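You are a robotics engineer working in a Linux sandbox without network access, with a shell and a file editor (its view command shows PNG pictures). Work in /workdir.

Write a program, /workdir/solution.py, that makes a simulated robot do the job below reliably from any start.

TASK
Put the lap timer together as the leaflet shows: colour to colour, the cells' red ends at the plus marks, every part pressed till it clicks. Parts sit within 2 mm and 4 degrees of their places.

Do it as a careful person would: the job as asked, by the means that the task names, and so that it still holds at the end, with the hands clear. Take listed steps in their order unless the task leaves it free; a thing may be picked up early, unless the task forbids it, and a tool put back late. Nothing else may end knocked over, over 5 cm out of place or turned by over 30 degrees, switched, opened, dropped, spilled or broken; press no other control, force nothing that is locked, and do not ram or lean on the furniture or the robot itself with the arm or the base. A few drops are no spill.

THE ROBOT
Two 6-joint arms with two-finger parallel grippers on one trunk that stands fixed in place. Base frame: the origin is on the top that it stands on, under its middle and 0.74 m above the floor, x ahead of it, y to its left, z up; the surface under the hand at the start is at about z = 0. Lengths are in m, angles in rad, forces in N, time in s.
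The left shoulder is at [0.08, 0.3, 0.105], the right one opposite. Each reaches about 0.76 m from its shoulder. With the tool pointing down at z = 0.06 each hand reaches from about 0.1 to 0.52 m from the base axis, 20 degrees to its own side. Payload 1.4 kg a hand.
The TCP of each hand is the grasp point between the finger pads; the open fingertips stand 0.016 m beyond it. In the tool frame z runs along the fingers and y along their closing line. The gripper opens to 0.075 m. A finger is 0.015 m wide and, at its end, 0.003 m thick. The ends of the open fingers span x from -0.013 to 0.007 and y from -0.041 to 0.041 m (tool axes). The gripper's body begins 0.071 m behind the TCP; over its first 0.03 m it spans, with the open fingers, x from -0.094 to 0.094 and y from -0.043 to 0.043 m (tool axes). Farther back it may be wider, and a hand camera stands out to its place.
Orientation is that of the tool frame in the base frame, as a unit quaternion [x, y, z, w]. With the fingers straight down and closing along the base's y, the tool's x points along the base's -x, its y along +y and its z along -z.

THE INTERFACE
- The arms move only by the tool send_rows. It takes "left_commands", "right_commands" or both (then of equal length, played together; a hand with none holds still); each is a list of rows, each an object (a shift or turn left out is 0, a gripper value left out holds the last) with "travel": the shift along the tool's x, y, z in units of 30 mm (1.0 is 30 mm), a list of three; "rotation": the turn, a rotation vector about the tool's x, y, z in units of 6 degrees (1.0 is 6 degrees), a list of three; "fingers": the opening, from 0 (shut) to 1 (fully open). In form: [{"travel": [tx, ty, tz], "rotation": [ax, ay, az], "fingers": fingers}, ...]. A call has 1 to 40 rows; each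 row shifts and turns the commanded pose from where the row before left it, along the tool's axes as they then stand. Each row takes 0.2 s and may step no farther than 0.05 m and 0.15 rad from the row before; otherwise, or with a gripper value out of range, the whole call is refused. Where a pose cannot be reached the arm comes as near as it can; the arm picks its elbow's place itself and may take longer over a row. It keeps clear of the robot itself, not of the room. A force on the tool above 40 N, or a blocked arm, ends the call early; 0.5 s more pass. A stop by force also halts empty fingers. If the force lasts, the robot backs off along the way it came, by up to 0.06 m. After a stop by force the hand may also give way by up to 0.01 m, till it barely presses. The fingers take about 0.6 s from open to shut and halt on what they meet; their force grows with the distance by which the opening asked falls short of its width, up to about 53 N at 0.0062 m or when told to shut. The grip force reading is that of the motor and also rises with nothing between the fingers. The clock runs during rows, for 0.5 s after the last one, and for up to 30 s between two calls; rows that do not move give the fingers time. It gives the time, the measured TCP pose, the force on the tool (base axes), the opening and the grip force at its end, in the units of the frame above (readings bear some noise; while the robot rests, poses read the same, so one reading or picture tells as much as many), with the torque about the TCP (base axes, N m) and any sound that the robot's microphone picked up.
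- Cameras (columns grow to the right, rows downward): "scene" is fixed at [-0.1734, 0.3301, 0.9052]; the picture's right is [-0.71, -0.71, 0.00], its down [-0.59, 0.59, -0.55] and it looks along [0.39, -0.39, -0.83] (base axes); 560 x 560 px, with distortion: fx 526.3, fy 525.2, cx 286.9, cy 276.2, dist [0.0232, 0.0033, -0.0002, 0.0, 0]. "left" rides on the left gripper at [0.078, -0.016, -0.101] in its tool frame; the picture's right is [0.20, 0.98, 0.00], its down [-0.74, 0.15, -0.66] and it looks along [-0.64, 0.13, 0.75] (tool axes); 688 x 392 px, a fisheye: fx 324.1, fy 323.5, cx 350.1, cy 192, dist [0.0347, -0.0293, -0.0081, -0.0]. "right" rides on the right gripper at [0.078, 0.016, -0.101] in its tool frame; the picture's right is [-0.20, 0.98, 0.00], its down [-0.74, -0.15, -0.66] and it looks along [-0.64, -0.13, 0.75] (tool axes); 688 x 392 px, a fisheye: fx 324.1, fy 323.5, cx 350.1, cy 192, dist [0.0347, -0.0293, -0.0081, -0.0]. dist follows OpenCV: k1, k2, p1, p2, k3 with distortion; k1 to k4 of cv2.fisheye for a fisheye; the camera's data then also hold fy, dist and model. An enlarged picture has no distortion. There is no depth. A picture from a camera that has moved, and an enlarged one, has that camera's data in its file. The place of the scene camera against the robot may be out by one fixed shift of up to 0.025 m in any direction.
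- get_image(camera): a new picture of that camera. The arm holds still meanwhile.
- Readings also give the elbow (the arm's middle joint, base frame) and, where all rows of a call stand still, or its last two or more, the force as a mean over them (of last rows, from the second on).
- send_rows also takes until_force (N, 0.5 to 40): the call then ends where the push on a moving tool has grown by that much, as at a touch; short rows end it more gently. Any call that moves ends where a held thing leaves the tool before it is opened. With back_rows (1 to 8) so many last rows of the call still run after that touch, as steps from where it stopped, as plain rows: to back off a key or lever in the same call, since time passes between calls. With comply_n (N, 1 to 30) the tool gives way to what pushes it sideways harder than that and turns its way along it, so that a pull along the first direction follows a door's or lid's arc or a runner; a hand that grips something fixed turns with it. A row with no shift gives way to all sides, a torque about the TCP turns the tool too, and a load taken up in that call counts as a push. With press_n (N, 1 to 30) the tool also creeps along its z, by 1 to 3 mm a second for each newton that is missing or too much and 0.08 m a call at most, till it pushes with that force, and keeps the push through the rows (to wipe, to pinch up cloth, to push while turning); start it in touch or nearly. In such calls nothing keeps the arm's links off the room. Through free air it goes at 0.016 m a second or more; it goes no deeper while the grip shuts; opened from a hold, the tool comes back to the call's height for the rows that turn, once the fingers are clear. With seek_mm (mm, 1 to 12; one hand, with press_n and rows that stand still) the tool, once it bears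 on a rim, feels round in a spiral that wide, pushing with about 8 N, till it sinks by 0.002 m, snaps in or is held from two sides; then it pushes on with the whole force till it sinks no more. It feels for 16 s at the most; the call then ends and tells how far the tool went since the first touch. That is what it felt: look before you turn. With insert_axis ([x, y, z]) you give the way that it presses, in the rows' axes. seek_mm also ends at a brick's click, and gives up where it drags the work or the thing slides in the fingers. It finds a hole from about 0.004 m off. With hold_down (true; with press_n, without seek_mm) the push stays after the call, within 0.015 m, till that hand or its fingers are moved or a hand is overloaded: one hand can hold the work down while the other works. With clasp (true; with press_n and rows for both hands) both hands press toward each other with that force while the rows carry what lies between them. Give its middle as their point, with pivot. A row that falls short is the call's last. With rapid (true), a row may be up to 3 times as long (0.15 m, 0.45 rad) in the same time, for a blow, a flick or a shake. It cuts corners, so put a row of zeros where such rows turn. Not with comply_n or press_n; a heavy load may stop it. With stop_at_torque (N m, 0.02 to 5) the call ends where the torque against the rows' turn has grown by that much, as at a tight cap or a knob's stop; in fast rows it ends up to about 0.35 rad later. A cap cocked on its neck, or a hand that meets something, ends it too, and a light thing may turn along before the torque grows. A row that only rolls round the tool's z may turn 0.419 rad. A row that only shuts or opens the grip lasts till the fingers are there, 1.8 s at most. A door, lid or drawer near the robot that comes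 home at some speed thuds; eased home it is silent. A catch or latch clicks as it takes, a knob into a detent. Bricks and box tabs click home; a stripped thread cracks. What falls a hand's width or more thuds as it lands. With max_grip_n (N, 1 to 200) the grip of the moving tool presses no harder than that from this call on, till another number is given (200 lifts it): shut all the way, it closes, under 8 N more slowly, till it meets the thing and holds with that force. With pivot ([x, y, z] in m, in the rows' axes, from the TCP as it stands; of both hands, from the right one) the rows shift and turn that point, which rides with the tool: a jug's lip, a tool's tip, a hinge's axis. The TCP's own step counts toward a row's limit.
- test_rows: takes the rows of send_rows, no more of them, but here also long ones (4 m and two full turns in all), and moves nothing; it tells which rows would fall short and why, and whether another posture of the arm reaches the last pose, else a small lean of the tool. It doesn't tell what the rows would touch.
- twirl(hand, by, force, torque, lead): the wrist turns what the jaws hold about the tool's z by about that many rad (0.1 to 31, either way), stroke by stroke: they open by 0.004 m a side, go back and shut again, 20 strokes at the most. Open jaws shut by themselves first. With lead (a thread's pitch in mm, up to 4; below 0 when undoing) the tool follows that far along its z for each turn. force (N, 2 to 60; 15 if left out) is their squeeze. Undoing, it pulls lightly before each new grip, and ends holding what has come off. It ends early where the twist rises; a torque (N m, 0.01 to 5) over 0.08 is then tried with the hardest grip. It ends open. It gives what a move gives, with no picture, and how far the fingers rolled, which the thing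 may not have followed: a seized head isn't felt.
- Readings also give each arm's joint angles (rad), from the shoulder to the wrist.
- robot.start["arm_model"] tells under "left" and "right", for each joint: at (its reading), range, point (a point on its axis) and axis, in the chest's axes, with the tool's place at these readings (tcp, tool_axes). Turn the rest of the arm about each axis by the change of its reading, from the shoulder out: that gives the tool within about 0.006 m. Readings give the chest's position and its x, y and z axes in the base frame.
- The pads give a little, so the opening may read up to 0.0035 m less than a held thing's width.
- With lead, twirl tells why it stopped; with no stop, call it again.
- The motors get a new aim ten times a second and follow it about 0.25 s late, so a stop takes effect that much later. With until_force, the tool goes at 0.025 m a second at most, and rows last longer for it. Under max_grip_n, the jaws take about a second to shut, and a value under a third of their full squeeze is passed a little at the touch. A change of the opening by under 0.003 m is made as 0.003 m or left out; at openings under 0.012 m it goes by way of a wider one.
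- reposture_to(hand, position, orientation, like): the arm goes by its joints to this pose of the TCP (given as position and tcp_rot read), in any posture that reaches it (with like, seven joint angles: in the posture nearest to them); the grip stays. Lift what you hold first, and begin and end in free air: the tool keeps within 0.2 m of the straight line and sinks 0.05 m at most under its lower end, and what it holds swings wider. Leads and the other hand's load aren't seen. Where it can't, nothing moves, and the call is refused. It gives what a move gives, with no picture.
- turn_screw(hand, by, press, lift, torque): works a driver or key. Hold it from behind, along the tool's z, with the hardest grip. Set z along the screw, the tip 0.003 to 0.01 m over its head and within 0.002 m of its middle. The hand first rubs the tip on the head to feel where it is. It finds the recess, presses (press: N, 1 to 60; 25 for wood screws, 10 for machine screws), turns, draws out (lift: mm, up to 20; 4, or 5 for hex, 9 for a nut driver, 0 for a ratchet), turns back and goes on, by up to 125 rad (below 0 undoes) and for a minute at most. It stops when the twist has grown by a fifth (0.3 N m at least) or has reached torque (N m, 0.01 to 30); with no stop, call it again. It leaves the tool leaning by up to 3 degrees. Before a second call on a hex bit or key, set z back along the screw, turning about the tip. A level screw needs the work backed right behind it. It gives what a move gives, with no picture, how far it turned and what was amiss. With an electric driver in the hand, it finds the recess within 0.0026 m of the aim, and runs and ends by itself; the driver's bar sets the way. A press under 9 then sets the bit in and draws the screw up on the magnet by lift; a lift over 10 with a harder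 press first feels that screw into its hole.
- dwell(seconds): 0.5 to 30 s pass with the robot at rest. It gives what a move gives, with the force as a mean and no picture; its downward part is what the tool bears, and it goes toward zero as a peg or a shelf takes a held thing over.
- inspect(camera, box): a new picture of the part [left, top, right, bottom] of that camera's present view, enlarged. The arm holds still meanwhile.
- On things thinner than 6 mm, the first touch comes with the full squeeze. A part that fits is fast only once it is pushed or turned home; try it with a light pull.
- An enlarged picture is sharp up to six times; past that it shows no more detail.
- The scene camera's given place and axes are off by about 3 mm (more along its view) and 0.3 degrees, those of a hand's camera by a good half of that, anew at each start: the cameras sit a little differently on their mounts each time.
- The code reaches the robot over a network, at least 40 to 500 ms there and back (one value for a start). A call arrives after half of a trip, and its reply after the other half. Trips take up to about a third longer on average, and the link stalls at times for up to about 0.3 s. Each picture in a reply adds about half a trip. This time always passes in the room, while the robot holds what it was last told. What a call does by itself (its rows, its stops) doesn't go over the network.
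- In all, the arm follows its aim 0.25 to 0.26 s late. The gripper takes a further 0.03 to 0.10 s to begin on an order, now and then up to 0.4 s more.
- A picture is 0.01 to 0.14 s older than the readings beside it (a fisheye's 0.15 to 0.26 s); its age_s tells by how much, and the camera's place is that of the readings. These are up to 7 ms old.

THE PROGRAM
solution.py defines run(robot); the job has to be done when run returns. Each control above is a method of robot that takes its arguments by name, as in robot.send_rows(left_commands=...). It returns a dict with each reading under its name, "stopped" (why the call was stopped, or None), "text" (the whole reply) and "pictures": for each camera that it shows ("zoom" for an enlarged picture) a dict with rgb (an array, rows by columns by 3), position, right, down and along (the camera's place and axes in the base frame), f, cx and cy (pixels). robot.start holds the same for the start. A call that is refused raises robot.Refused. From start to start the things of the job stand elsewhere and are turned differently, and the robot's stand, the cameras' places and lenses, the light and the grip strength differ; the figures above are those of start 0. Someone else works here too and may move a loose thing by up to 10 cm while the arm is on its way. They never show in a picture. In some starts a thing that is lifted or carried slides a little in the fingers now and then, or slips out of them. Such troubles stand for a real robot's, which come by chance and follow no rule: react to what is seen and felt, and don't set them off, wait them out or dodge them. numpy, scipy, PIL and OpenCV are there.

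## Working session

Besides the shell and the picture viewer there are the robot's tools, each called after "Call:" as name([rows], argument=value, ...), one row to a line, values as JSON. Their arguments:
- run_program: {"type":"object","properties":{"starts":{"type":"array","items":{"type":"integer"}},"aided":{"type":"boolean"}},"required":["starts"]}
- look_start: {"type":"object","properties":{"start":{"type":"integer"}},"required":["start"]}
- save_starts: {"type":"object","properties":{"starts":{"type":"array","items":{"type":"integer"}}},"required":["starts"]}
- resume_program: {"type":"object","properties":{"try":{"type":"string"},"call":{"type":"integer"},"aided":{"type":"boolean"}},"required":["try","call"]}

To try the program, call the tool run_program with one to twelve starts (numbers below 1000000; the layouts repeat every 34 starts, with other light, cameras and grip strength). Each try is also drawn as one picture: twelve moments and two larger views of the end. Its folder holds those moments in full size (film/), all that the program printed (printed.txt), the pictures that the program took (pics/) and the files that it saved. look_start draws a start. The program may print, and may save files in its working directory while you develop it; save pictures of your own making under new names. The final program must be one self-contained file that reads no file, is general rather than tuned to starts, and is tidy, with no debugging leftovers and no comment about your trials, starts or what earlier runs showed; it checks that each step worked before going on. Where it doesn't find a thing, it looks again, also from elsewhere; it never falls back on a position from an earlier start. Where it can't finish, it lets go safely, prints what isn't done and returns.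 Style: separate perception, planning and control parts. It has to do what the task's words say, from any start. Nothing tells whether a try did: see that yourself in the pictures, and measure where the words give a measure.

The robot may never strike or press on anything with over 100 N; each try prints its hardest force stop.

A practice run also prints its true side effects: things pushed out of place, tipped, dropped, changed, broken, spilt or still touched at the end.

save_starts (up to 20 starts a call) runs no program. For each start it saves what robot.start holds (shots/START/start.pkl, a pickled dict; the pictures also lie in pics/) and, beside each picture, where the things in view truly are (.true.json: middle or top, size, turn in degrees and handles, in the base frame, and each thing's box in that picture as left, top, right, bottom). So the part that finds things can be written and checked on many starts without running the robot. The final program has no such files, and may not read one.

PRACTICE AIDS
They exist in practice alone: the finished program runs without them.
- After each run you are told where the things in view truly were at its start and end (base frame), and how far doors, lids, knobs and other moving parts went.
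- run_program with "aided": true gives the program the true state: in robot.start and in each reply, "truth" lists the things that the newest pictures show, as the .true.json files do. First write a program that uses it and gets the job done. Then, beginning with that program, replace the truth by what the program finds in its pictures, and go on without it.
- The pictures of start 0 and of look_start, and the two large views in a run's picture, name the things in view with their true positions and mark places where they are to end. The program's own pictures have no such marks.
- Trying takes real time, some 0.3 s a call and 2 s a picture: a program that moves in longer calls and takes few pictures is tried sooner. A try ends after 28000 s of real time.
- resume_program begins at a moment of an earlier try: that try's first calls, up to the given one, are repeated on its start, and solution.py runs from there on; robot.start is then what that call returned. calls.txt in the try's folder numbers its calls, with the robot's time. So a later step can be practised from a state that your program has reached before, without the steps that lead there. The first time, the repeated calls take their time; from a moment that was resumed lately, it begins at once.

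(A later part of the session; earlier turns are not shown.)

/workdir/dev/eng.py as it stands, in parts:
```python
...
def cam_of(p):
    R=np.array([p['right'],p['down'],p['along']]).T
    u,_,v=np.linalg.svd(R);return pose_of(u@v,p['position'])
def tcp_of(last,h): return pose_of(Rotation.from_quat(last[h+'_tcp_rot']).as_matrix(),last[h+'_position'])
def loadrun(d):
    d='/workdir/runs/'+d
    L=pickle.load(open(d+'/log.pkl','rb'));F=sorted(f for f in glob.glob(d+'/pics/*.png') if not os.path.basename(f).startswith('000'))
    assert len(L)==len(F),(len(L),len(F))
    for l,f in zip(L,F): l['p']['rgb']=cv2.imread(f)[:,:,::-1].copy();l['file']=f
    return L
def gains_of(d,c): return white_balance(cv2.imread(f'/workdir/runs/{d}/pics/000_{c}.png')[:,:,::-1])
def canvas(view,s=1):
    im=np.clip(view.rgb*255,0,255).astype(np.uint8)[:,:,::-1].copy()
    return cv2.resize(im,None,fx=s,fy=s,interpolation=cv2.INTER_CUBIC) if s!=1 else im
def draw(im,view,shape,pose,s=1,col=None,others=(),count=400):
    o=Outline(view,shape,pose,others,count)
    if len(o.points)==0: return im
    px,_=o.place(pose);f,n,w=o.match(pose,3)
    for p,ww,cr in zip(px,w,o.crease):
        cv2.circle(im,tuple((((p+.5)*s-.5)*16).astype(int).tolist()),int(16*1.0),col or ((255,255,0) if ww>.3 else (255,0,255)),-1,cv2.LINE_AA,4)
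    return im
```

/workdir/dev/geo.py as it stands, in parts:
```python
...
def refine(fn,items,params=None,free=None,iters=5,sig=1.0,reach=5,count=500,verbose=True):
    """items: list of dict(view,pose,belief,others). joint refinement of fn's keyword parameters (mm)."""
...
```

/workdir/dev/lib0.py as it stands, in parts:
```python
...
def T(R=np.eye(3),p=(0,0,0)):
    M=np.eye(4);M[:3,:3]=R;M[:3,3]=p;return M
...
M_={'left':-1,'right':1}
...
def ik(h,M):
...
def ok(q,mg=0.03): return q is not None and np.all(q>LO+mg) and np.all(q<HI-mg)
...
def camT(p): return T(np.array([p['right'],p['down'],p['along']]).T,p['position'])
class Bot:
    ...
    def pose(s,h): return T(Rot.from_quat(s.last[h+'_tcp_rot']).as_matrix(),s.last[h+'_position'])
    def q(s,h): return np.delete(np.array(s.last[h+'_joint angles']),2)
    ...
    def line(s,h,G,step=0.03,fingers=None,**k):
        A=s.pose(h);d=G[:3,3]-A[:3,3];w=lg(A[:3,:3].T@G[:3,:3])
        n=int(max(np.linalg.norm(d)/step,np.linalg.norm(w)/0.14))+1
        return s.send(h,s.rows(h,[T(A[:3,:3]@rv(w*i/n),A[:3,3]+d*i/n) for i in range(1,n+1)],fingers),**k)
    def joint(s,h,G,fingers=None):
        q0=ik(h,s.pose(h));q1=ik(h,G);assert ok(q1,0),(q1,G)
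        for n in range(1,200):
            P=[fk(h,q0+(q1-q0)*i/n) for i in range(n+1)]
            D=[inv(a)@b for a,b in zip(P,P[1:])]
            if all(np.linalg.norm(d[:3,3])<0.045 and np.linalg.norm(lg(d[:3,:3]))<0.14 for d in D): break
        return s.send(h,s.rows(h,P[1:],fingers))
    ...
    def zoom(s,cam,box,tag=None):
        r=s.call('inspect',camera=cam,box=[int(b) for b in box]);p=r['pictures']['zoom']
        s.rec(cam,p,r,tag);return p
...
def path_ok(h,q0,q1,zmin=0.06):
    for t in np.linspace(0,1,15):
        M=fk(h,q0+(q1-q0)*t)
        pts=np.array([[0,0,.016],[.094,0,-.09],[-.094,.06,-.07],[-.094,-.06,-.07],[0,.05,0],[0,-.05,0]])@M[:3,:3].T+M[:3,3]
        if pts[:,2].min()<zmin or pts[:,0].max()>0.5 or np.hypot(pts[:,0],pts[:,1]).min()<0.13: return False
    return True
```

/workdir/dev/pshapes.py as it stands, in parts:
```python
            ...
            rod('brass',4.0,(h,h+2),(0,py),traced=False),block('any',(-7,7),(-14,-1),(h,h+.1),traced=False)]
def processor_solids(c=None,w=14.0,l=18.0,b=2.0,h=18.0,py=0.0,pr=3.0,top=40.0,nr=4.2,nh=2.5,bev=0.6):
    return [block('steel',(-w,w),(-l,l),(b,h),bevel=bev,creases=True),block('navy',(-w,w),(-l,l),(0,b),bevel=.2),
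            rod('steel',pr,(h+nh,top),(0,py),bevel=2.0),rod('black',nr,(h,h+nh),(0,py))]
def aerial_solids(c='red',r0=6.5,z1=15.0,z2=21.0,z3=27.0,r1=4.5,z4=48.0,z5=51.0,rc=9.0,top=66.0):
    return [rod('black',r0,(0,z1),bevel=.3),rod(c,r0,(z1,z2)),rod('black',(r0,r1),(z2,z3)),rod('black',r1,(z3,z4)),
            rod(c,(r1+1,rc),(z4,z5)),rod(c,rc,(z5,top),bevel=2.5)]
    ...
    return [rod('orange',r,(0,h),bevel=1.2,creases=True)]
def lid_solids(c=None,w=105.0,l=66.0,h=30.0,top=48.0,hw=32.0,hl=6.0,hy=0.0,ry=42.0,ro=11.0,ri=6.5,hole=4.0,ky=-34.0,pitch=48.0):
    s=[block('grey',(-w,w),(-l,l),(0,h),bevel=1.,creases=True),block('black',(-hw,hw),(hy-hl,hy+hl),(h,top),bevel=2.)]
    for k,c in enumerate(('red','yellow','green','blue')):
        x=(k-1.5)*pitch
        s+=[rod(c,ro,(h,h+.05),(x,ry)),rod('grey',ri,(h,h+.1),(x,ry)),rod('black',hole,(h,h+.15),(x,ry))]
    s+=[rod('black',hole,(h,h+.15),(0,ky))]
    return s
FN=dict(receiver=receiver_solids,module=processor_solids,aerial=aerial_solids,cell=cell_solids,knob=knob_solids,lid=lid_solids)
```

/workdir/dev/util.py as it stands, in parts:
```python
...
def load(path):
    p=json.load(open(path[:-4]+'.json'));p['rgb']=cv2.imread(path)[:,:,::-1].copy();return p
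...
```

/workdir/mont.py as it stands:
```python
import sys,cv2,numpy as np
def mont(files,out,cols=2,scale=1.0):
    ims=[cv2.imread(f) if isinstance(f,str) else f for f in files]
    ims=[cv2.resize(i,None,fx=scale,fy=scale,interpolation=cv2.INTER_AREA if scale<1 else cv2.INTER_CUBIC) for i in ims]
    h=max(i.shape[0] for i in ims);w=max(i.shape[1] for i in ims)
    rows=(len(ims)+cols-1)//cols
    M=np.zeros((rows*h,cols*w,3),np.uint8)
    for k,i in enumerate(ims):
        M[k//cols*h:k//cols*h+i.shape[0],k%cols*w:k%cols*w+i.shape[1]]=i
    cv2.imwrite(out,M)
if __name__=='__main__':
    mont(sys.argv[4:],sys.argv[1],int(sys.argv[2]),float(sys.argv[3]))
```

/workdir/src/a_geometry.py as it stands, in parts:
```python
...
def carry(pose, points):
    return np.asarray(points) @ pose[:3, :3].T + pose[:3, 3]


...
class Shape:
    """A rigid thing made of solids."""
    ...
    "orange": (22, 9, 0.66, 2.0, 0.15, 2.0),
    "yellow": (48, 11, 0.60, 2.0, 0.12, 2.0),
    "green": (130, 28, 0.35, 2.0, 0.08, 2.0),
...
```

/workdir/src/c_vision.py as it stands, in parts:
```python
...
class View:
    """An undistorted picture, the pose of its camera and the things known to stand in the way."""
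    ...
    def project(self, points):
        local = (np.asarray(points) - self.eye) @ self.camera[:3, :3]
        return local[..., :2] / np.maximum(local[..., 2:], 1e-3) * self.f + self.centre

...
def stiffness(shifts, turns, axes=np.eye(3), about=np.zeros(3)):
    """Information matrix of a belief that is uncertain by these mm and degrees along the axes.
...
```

View /workdir/v/a.png

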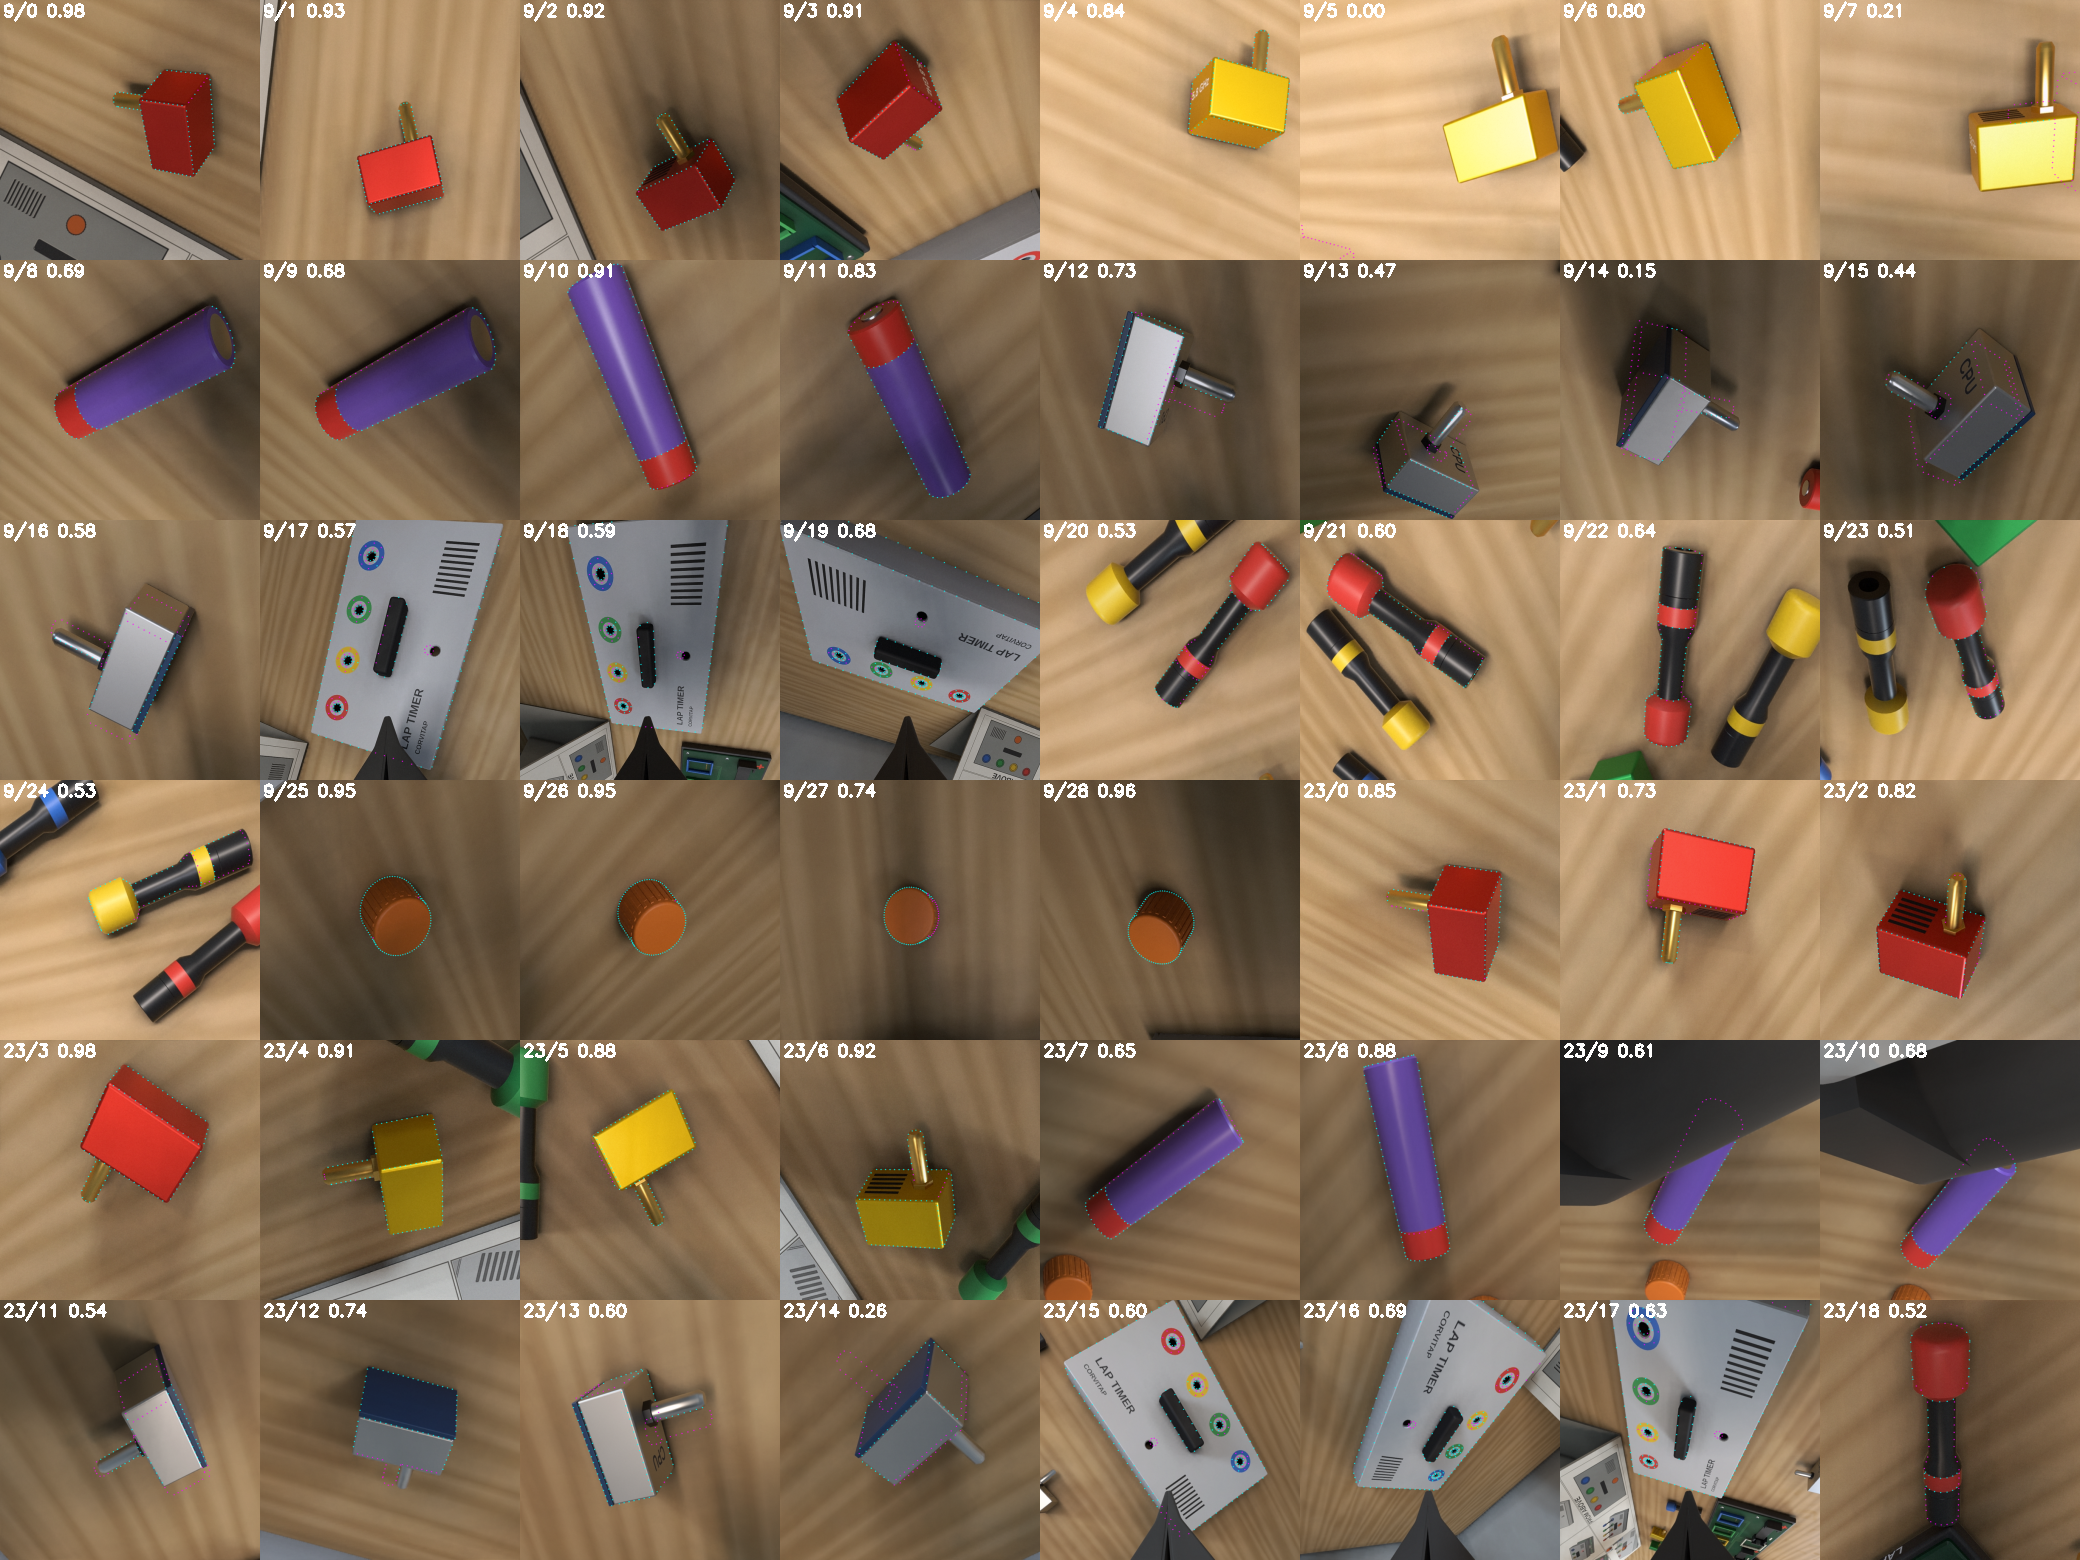

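```bash
cd /workdir/dev && sed -i 's/py=0.0,pr=3.0/py=4.0,pr=3.0/; s/ky=-34.0/ky=-30.0/; s/r0=6.5,z1=15.0,z2=21.0,z3=27.0,r1=4.5,z4=48.0,z5=51.0/r0=6.5,z1=16.0,z2=22.0,z3=28.0,r1=4.5,z4=49.0,z5=52.0/' pshapes.py && sed -i 's/"yellow": (48, 11, 0.60/"yellow": (51, 14, 0.56/' ../src/a_geometry.py && python p1.py && cat > p2.py <<'E'
from geo import *
from pshapes import *
items=pickle.load(open('parts.pkl','rb'));R={s:loadrun(f'008_start{s}') for s in(9,23,12)}
FREE=dict(receiver='w h py pr top',module='w b h py pr top nr nh',aerial='r0 z1 z2 z3 r1 z4 z5 rc',cell='r z1',knob='h',lid='l h top hw hl hy ry ro ri hole ky pitch')
for kind in sys.argv[1:]:
    I=[]
    cols={}
    for t in items:
        if t['kind']==kind and t['q']>.4: cols.setdefault(t['col'],[]).append(t)
    for col,ts in cols.items():
        I=[]
        for t in ts:
            l=R[t['s']][t['i']];v=View(l['p'],cam_of(l['p']),gains_of('008_start%d'%t['s'],l['cam']))
            I.append(dict(views=[v],pose=t['pose'],belief=stiffness(20,6)))
        print(kind,col,len(I))
        import functools
        fn=FN[kind];P0={k:v.default for k,v in inspect.signature(fn).parameters.items() if isinstance(v.default,float)}
        P=refine(lambda **k:fn(col,**k),I,params=P0,free=FREE[kind].split(),iters=9,reach=12,verbose=False)
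        print(np.round([i['q'] for i in I],2))
        S=Shape(fn(col,**P));ims=[]
        for i in I[:12]:
            v=i['views'][0];im=draw(canvas(v),v,S,i['pose'],count=300)
            if kind!='lid':
                c=v.project(carry(i['pose'],S.middle));im=cv2.getRectSubPix(im,(500,500),tuple(c))
            ims.append(im)
        mont(ims,f'/workdir/v/fit_{kind}_{col}.png',4 if kind!='lid' else 3)
E
python p2.py receiver module aerial & python p2.py cell knob lid; wait
```

```text
cell purple 12
r=9.11(0.02), z1=21.10(0.05)
[0.67 0.68 0.86 0.82 0.72 0.98 0.61 0.69 0.74 0.91 0.68 0.74]
knob orange 12
h=15.56(0.08)
[0.96 0.97 0.76 0.97 0.96 0.95 0.66 0.94 0.84 0.89 0.93 0.93]
lid grey 10
l=66.08(0.05), h=30.10(0.23), top=47.73(0.25), hw=31.59(0.09), hl=6.63(0.06), hy=0.02(0.08), ry=41.97(0.06), ro=12.75(0.03), ri=8.06(0.03), hole=4.00(0.07), ky=-30.00(1.00), pitch=47.95(0.04)
[0.93 0.96 0.96 0.93 0.95 0.97 0.91 0.96 0.91 0.94]
receiver red 12
w=11.00(0.04), h=21.80(0.04), py=8.08(0.04), pr=2.94(0.02), top=42.33(0.07)
[0.99 0.94 0.94 0.93 0.88 0.71 0.87 0.99 0.8  0.93 0.92 0.75]
receiver yellow 9
w=10.97(0.05), h=21.85(0.06), py=7.97(0.06), pr=2.96(0.02), top=42.46(0.09)
[0.85 0.79 0.95 0.88 0.94 0.76 0.93 0.7  0.91]
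module processor 8
w=13.86(0.11), b=2.08(0.03), h=18.68(0.05), py=4.59(0.10), pr=2.87(0.04), top=40.65(0.17), nr=4.22(0.20), nh=2.14(0.10)
[0.71 0.61 0.58 0.63 0.64 0.76 0.61 0.62]
aerial red 12
r0=6.87(0.02), z1=15.86(0.05), z2=22.00(0.05), z3=28.66(0.21), r1=4.82(0.02), z4=48.05(0.05), z5=51.18(0.11), rc=8.92(0.02)
[0.86 0.76 0.84 0.73 0.64 0.81 0.76 0.61 0.77 0.75 0.78 0.75]
aerial yellow 9
r0=6.83(0.02), z1=16.07(0.06), z2=22.21(0.06), z3=28.81(0.21), r1=4.78(0.02), z4=48.14(0.06), z5=51.07(0.11), rc=8.94(0.02)
[0.82 0.87 0.84 0.84 0.82 0.75 0.8  0.77 0.76]
```

View /workdir/v/fit_module_processor.png

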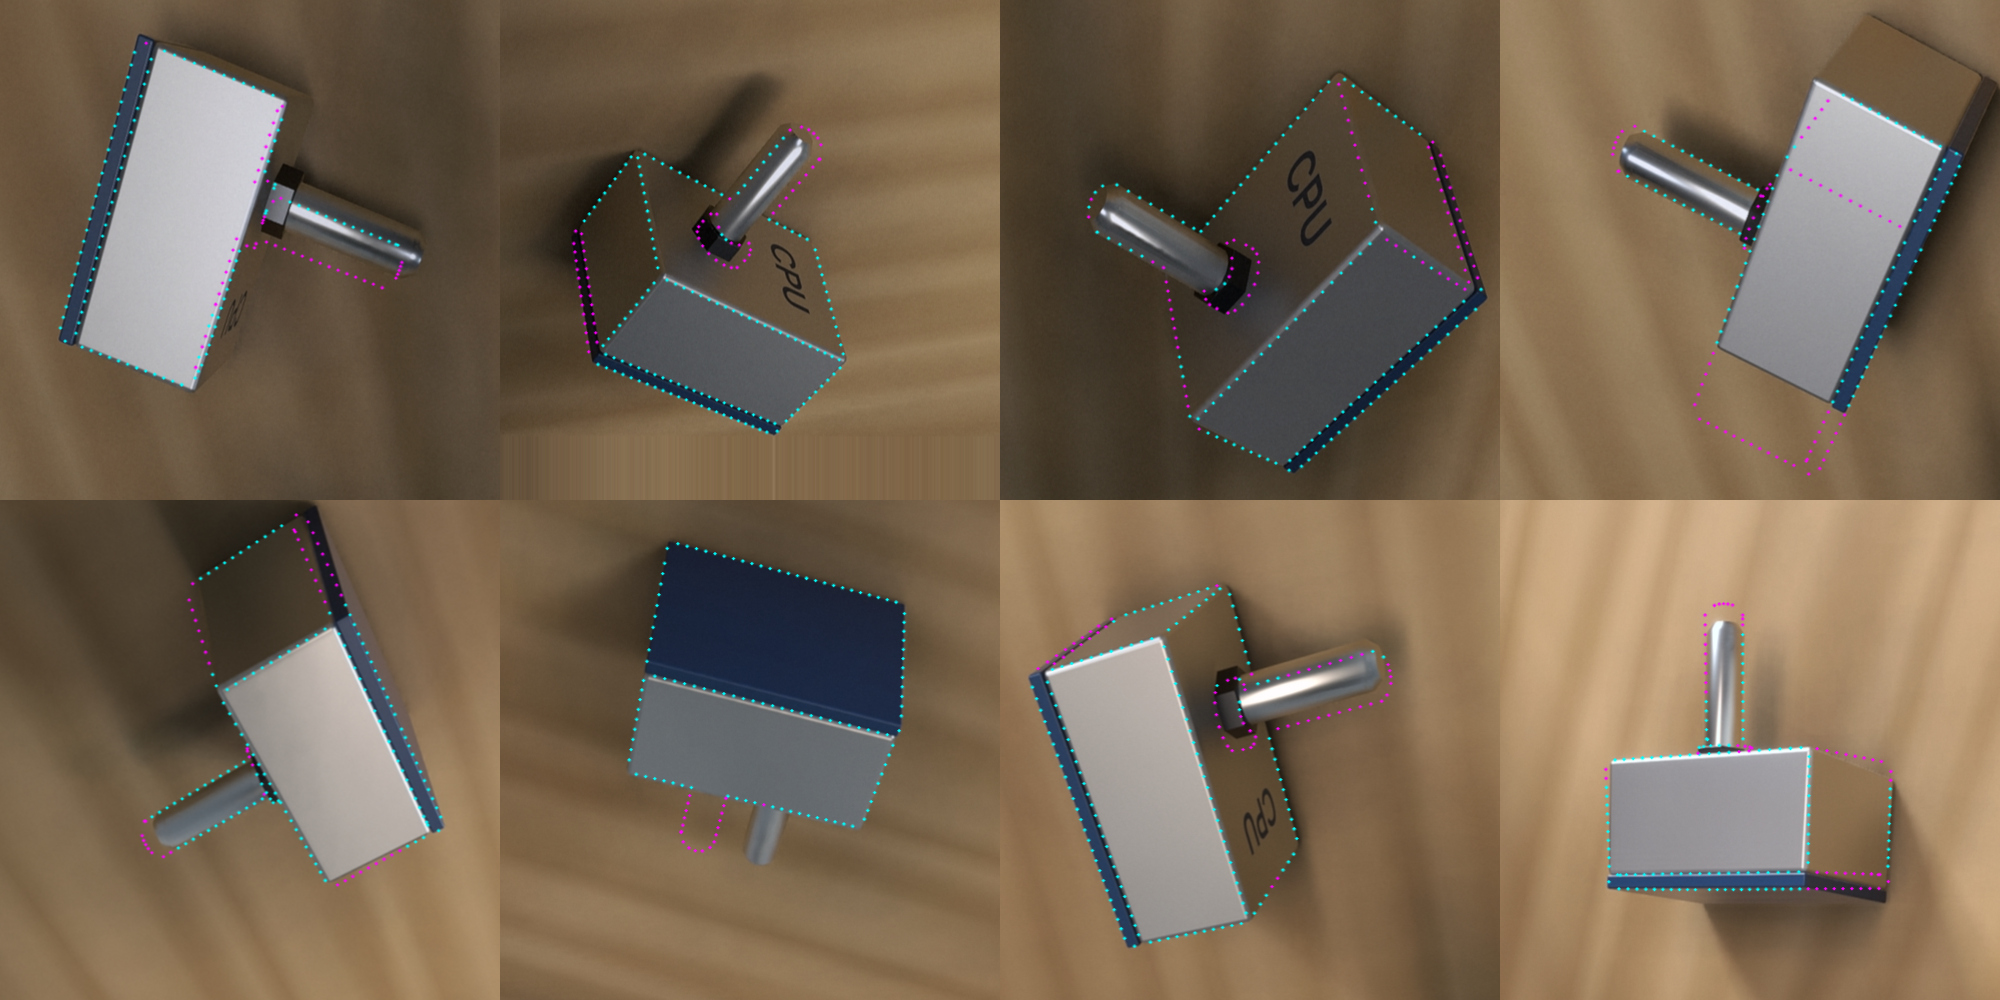

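View /workdir/v/fit_aerial_yellow.png

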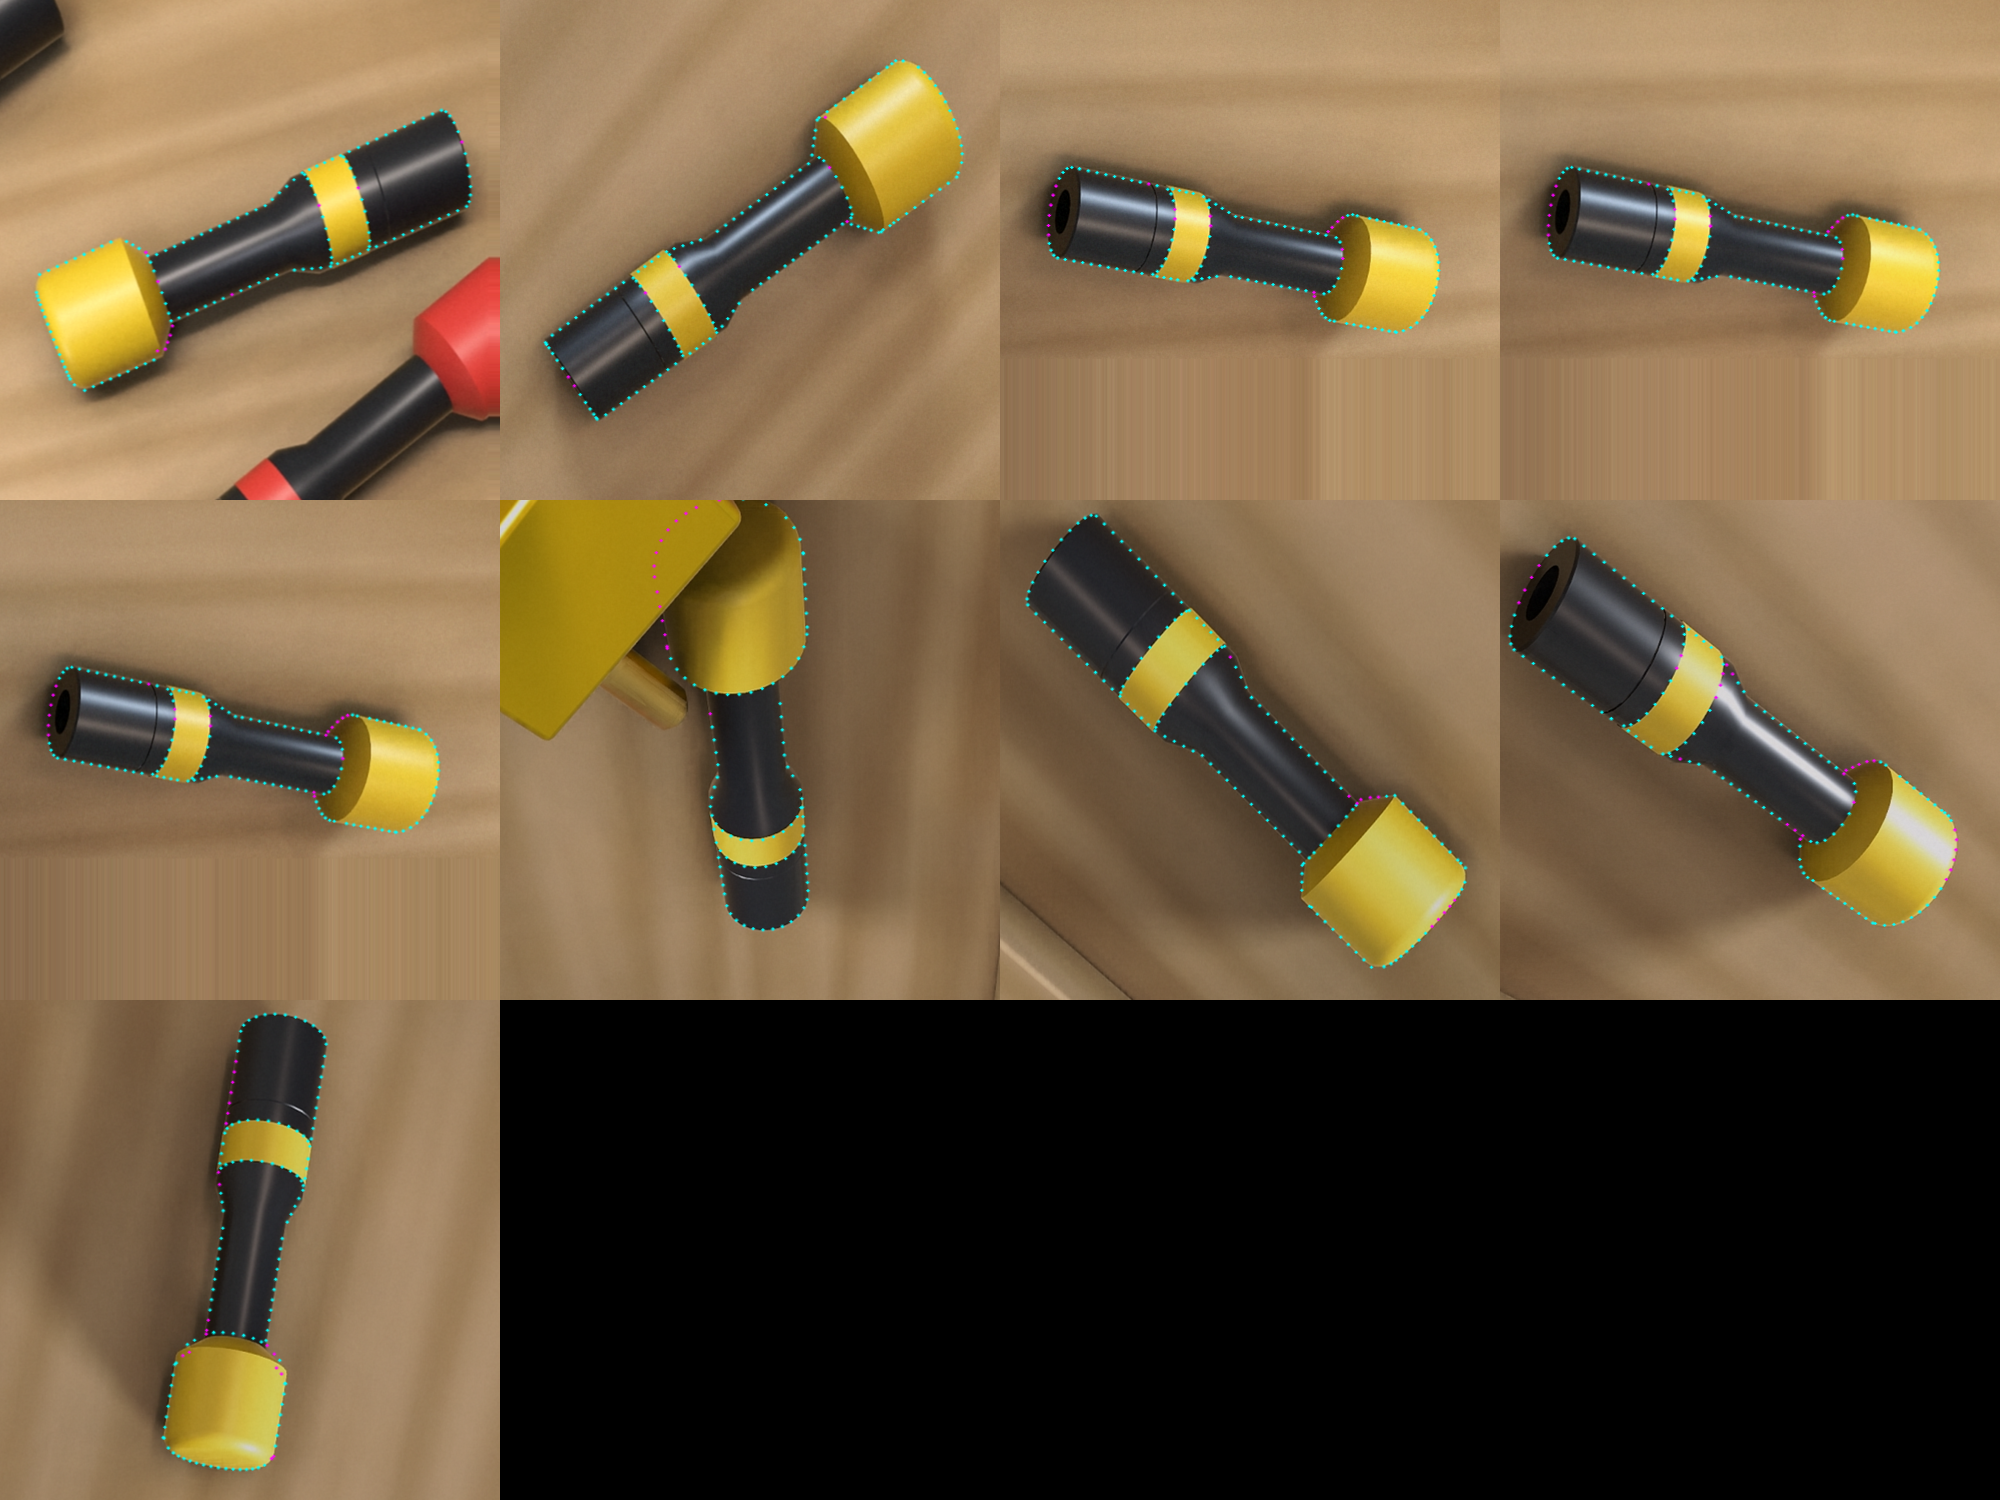

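```bash
cd /workdir && python - <<'E'
import json
for s in range(34):
    j=json.load(open(f'shots/{s}/pics/000_scene.json'));print(s,[round(x,2) for x in j['position']],round(j['f']),end=' | ')
E
cat > solution.py <<'E'
import sys;sys.path.insert(0,'/workdir/dev')
from lib0 import *
def run(robot):
    b=Bot(robot);sc=robot.start['pictures']['scene'];S=camT(sc)
    def px(X):
        Y=(np.asarray(X)-S[:3,3])@S[:3,:3];return Y[:2]/Y[2]*sc['f']+[sc['cx'],sc['cy']]
    H,W=sc['rgb'].shape[:2]
    h='left' if S[1,3]>0 else 'right';home=b.pose(h);rng=np.random.default_rng(0)
    for mode in range(4):
        best=None
        for it in range(4000):
            p=np.array([rng.uniform(.2,.42),rng.uniform(-.1,.45)*-M_[h],rng.uniform(.14,.3)])
            d=p-S[:3,3];d/=np.linalg.norm(d)
            z=np.cross(d,rng.normal(size=3));z/=np.linalg.norm(z)
            x=(np.cross(d,z),-d,d,np.cross(d,z))[mode]
            G=T(np.array([x,np.cross(z,x),z]).T,p);q=ik(h,G)
            if not ok(q,.15) or z[2]>.1: continue
            u=px(p-z*.07)
            if min(u.min(),W-u[0],H-u[1])<.15/np.linalg.norm(p-S[:3,3])*sc['f']: continue
            if not path_ok(h,b.q(h),q,.07): continue
            best=G;break
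        if best is None: print('no',mode);continue
        b.joint(h,best,fingers=0 if mode==3 else 1);b.line(h,best)
        for c,w in (([-.02,0,-.07],.14),([-.015,0,-.025],.065)):
            X=best[:3,:3]@c+best[:3,3];u=px(X);r=w/np.linalg.norm(X-S[:3,3])*sc['f']
            b.zoom('scene',np.clip([u[0]-r,u[1]-r,u[0]+r,u[1]+r],0,W-1),('grip',h,mode))
        b.zoom(h,[0,0,687,391],('own',h,mode))
        b.zoom(h,[190,40,510,360],('own',h,mode))
    b.joint(h,home)
E
```

```text
0 [-0.17, 0.33, 0.91] 526 | 1 [-0.08, 0.01, 0.61] 284 | 2 [-0.86, 1.27, 0.45] 756 | 3 [-0.34, 0.56, 1.13] 756 | 4 [-0.27, 0.99, 1.03] 607 | 5 [-0.19, 0.39, 0.96] 690 | 6 [-0.18, -0.43, 0.91] 504 | 7 [-0.08, 0.7, 0.85] 462 | 8 [-0.11, 0.58, 0.76] 521 | 9 [-0.08, 0.01, 0.61] 274 | 10 [-0.35, 1.07, 1.17] 756 | 11 [-0.17, 0.36, 0.95] 650 | 12 [-0.34, 0.7, 1.05] 756 | 13 [-0.07, 0.63, 0.91] 517 | 14 [-0.4, 0.97, 1.43] 756 | 15 [-0.24, 0.93, 0.47] 570 | 16 [0.06, 0.79, 0.93] 562 | 17 [-0.28, 0.97, 1.17] 753 | 18 [-1.31, 1.62, 0.78] 756 | 19 [-0.04, 0.06, 1.13] 672 | 20 [-0.09, -0.06, 1.09] 470 | 21 [-0.4, 1.1, 1.21] 756 | 22 [0.06, -0.12, 1.1] 450 | 23 [-0.01, -0.43, 0.91] 564 | 24 [-0.43, 1.29, 1.18] 756 | 25 [0.02, 0.41, 1.1] 511 | 26 [-0.05, -0.15, 1.09] 571 | 27 [-0.27, 1.55, 0.83] 756 | 28 [-0.37, 0.48, 0.71] 552 | 29 [-0.08, 0.24, 1.17] 622 | 30 [-0.13, -0.36, 0.88] 512 | 31 [-0.01, -0.18, 1.1] 466 | 32 [-0.23, 0.89, 1.13] 756 | 33 [-0.29, 0.53, 0.66] 586 | 
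```

Call:
run_program(starts=[9,15], aided=true)

```text
start 9: the program ran to its end; ended at 25 s after 25 calls; force stops 0; side effects: none; picture: runs/009_start9/film.png
truly, at the start (base frame, m): red receiver middle [0.428, 0.011, 0.011], turned -83.0 degrees; yellow receiver middle [0.209, 0.431, 0.011], turned 2.0 degrees; green receiver middle [0.302, 0.355, 0.011], turned -138.0 degrees; blue receiver middle [0.272, 0.231, 0.011], turned -121.0 degrees; purple cell middle [0.17, -0.218, 0.009], turned -17.0 degrees; purple cell middle [0.166, -0.053, 0.013], turned -79.0 degrees; processor module middle [0.252, -0.277, 0.014], turned 142.0 degrees; grey timer lid middle [0.403, -0.225, 0.024], turned -90.0 degrees; red stub aerial middle [0.292, 0.426, 0.008], turned -162.0 degrees; yellow stub aerial middle [0.327, 0.436, 0.008], turned -162.0 degrees; green stub aerial middle [0.157, 0.088, 0.008], turned -95.0 degrees; blue stub aerial middle [0.368, 0.492, 0.008], turned -69.0 degrees; orange menu knob middle [0.436, -0.395, 0.008], turned 155.0 degrees; peg block middle [0.38, 0.285, 0.011], turned -90.0 degrees; leaflet middle [0.601, 0.099, 0.133], turned -95.0 degrees; timer base middle [0.3, 0.03, 0.016], turned -90.0 degrees
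truly, at the end (base frame, m): red receiver middle [0.428, 0.011, 0.011], turned -83.0 degrees; yellow receiver middle [0.209, 0.431, 0.011], turned 2.0 degrees; green receiver middle [0.302, 0.355, 0.011], turned -138.0 degrees; blue receiver middle [0.272, 0.231, 0.011], turned -121.0 degrees; purple cell middle [0.17, -0.218, 0.009], turned -17.0 degrees; purple cell middle [0.166, -0.053, 0.013], turned -79.0 degrees; processor module middle [0.252, -0.277, 0.014], turned 142.0 degrees; grey timer lid middle [0.403, -0.225, 0.024], turned -90.0 degrees; red stub aerial middle [0.292, 0.426, 0.008], turned -162.0 degrees; yellow stub aerial middle [0.327, 0.436, 0.008], turned -162.0 degrees; green stub aerial middle [0.157, 0.088, 0.008], turned -95.0 degrees; blue stub aerial middle [0.368, 0.492, 0.008], turned -69.0 degrees; orange menu knob middle [0.436, -0.395, 0.008], turned 155.0 degrees; peg block middle [0.38, 0.285, 0.011], turned -90.0 degrees; leaflet middle [0.601, 0.099, 0.133], turned -95.0 degrees; timer base middle [0.3, 0.03, 0.016], turned -90.0 degrees

start 15: the program ran to its end; ended at 33 s after 25 calls; force stops 0; side effects: none; picture: runs/009_start15/film.png
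truly, at the start (base frame, m): red receiver middle [0.164, 0.229, 0.011], turned -41.0 degrees; yellow receiver middle [0.471, 0.325, 0.011], turned 83.0 degrees; green receiver middle [0.304, 0.45, 0.011], turned -17.0 degrees; blue receiver middle [0.467, 0.369, 0.011], turned -129.0 degrees; purple cell middle [0.116, -0.092, 0.009], turned 180.0 degrees; purple cell middle [0.268, -0.153, 0.009], turned -35.0 degrees; grey timer lid middle [0.466, -0.149, 0.024], turned 14.0 degrees; red stub aerial middle [0.421, 0.35, 0.008], turned -11.0 degrees; yellow stub aerial middle [0.466, 0.276, 0.008], turned 127.0 degrees; green stub aerial middle [0.211, 0.301, 0.008], turned 74.0 degrees; blue stub aerial middle [0.326, 0.551, 0.008], turned 113.0 degrees; orange menu knob middle [0.255, -0.189, 0.008], turned 135.0 degrees; peg block middle [0.38, 0.385, 0.011], turned -90.0 degrees; timer base middle [0.3, 0.13, 0.016], turned -90.0 degrees; leaflet middle [0.609, 0.17, 0.133], turned -90.0 degrees; cell rest middle [0.27, -0.053, 0.004], turned -101.0 degrees
truly, at the end (base frame, m): red receiver middle [0.164, 0.229, 0.011], turned -41.0 degrees; yellow receiver middle [0.471, 0.325, 0.011], turned 83.0 degrees; green receiver middle [0.304, 0.45, 0.011], turned -17.0 degrees; blue receiver middle [0.467, 0.369, 0.011], turned -129.0 degrees; purple cell middle [0.116, -0.092, 0.009], turned 180.0 degrees; purple cell middle [0.268, -0.153, 0.009], turned -35.0 degrees; grey timer lid middle [0.466, -0.149, 0.024], turned 14.0 degrees; red stub aerial middle [0.421, 0.35, 0.008], turned -11.0 degrees; yellow stub aerial middle [0.466, 0.276, 0.008], turned 127.0 degrees; green stub aerial middle [0.211, 0.301, 0.008], turned 74.0 degrees; blue stub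 aerial middle [0.326, 0.551, 0.008], turned 113.0 degrees; orange menu knob middle [0.255, -0.189, 0.008], turned 135.0 degrees; peg block middle [0.38, 0.385, 0.011], turned -90.0 degrees; timer base middle [0.3, 0.13, 0.016], turned -90.0 degrees; leaflet middle [0.609, 0.17, 0.133], turned -90.0 degrees; cell rest middle [0.27, -0.053, 0.004], turned -101.0 degrees
```

```bash
cd /workdir/dev && cat > g1.py <<'E'
from eng import *
def rectv(v,M,ax,off,xr,yr,s):
    xs=np.arange(xr[0],xr[1],1/s);ys=np.arange(yr[0],yr[1],1/s)
    A,B=np.meshgrid(xs,ys);P=np.stack([A,0*A+off,B] if ax==0 else [0*A+off,A,B],-1)/1000
    u=v.project(carry(M,P)).astype(np.float32)
    im=cv2.remap(np.clip(v.rgb,0,1)**.6*255,u[...,0],u[...,1],cv2.INTER_CUBIC).clip(0,255).astype(np.uint8)[:,:,::-1].copy()
    for x in range(int(np.ceil(xr[0]/10))*10,int(xr[1]),10):
        for y in range(int(np.ceil(yr[0]/10))*10,int(yr[1]),10): cv2.circle(im,(int((x-xr[0])*s),int((y-yr[0])*s)),2 if x%50==0 and y%50==0 else 1,(255,0,255),-1)
        if x%20==0: cv2.putText(im,str(x),(int((x-xr[0])*s)-10,12),0,.4,(0,255,255))
    for y in range(int(np.ceil(yr[0]/20))*20,int(yr[1]),20): cv2.putText(im,str(y),(0,int((y-yr[0])*s)+4),0,.4,(0,255,255))
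    return im
ims=[]
for s in (9,15):
    L=loadrun(f'009_start{s}')
    for i,l in enumerate(L):
        if l['tag'][0]=='grip' and i%4==0:
            v=View(l['p'],cam_of(l['p']),np.ones(3,np.float32));m=l['tag'][2];M=tcp_of(l['last'],l['tag'][1])
            ims.append(rectv(v,M,0 if m in(0,3) else 1,0,(-125,125),(-200,40),2.4))
mont(ims,'/workdir/v/a.png',4)
E
python g1.py
```

```text
(no output)
```

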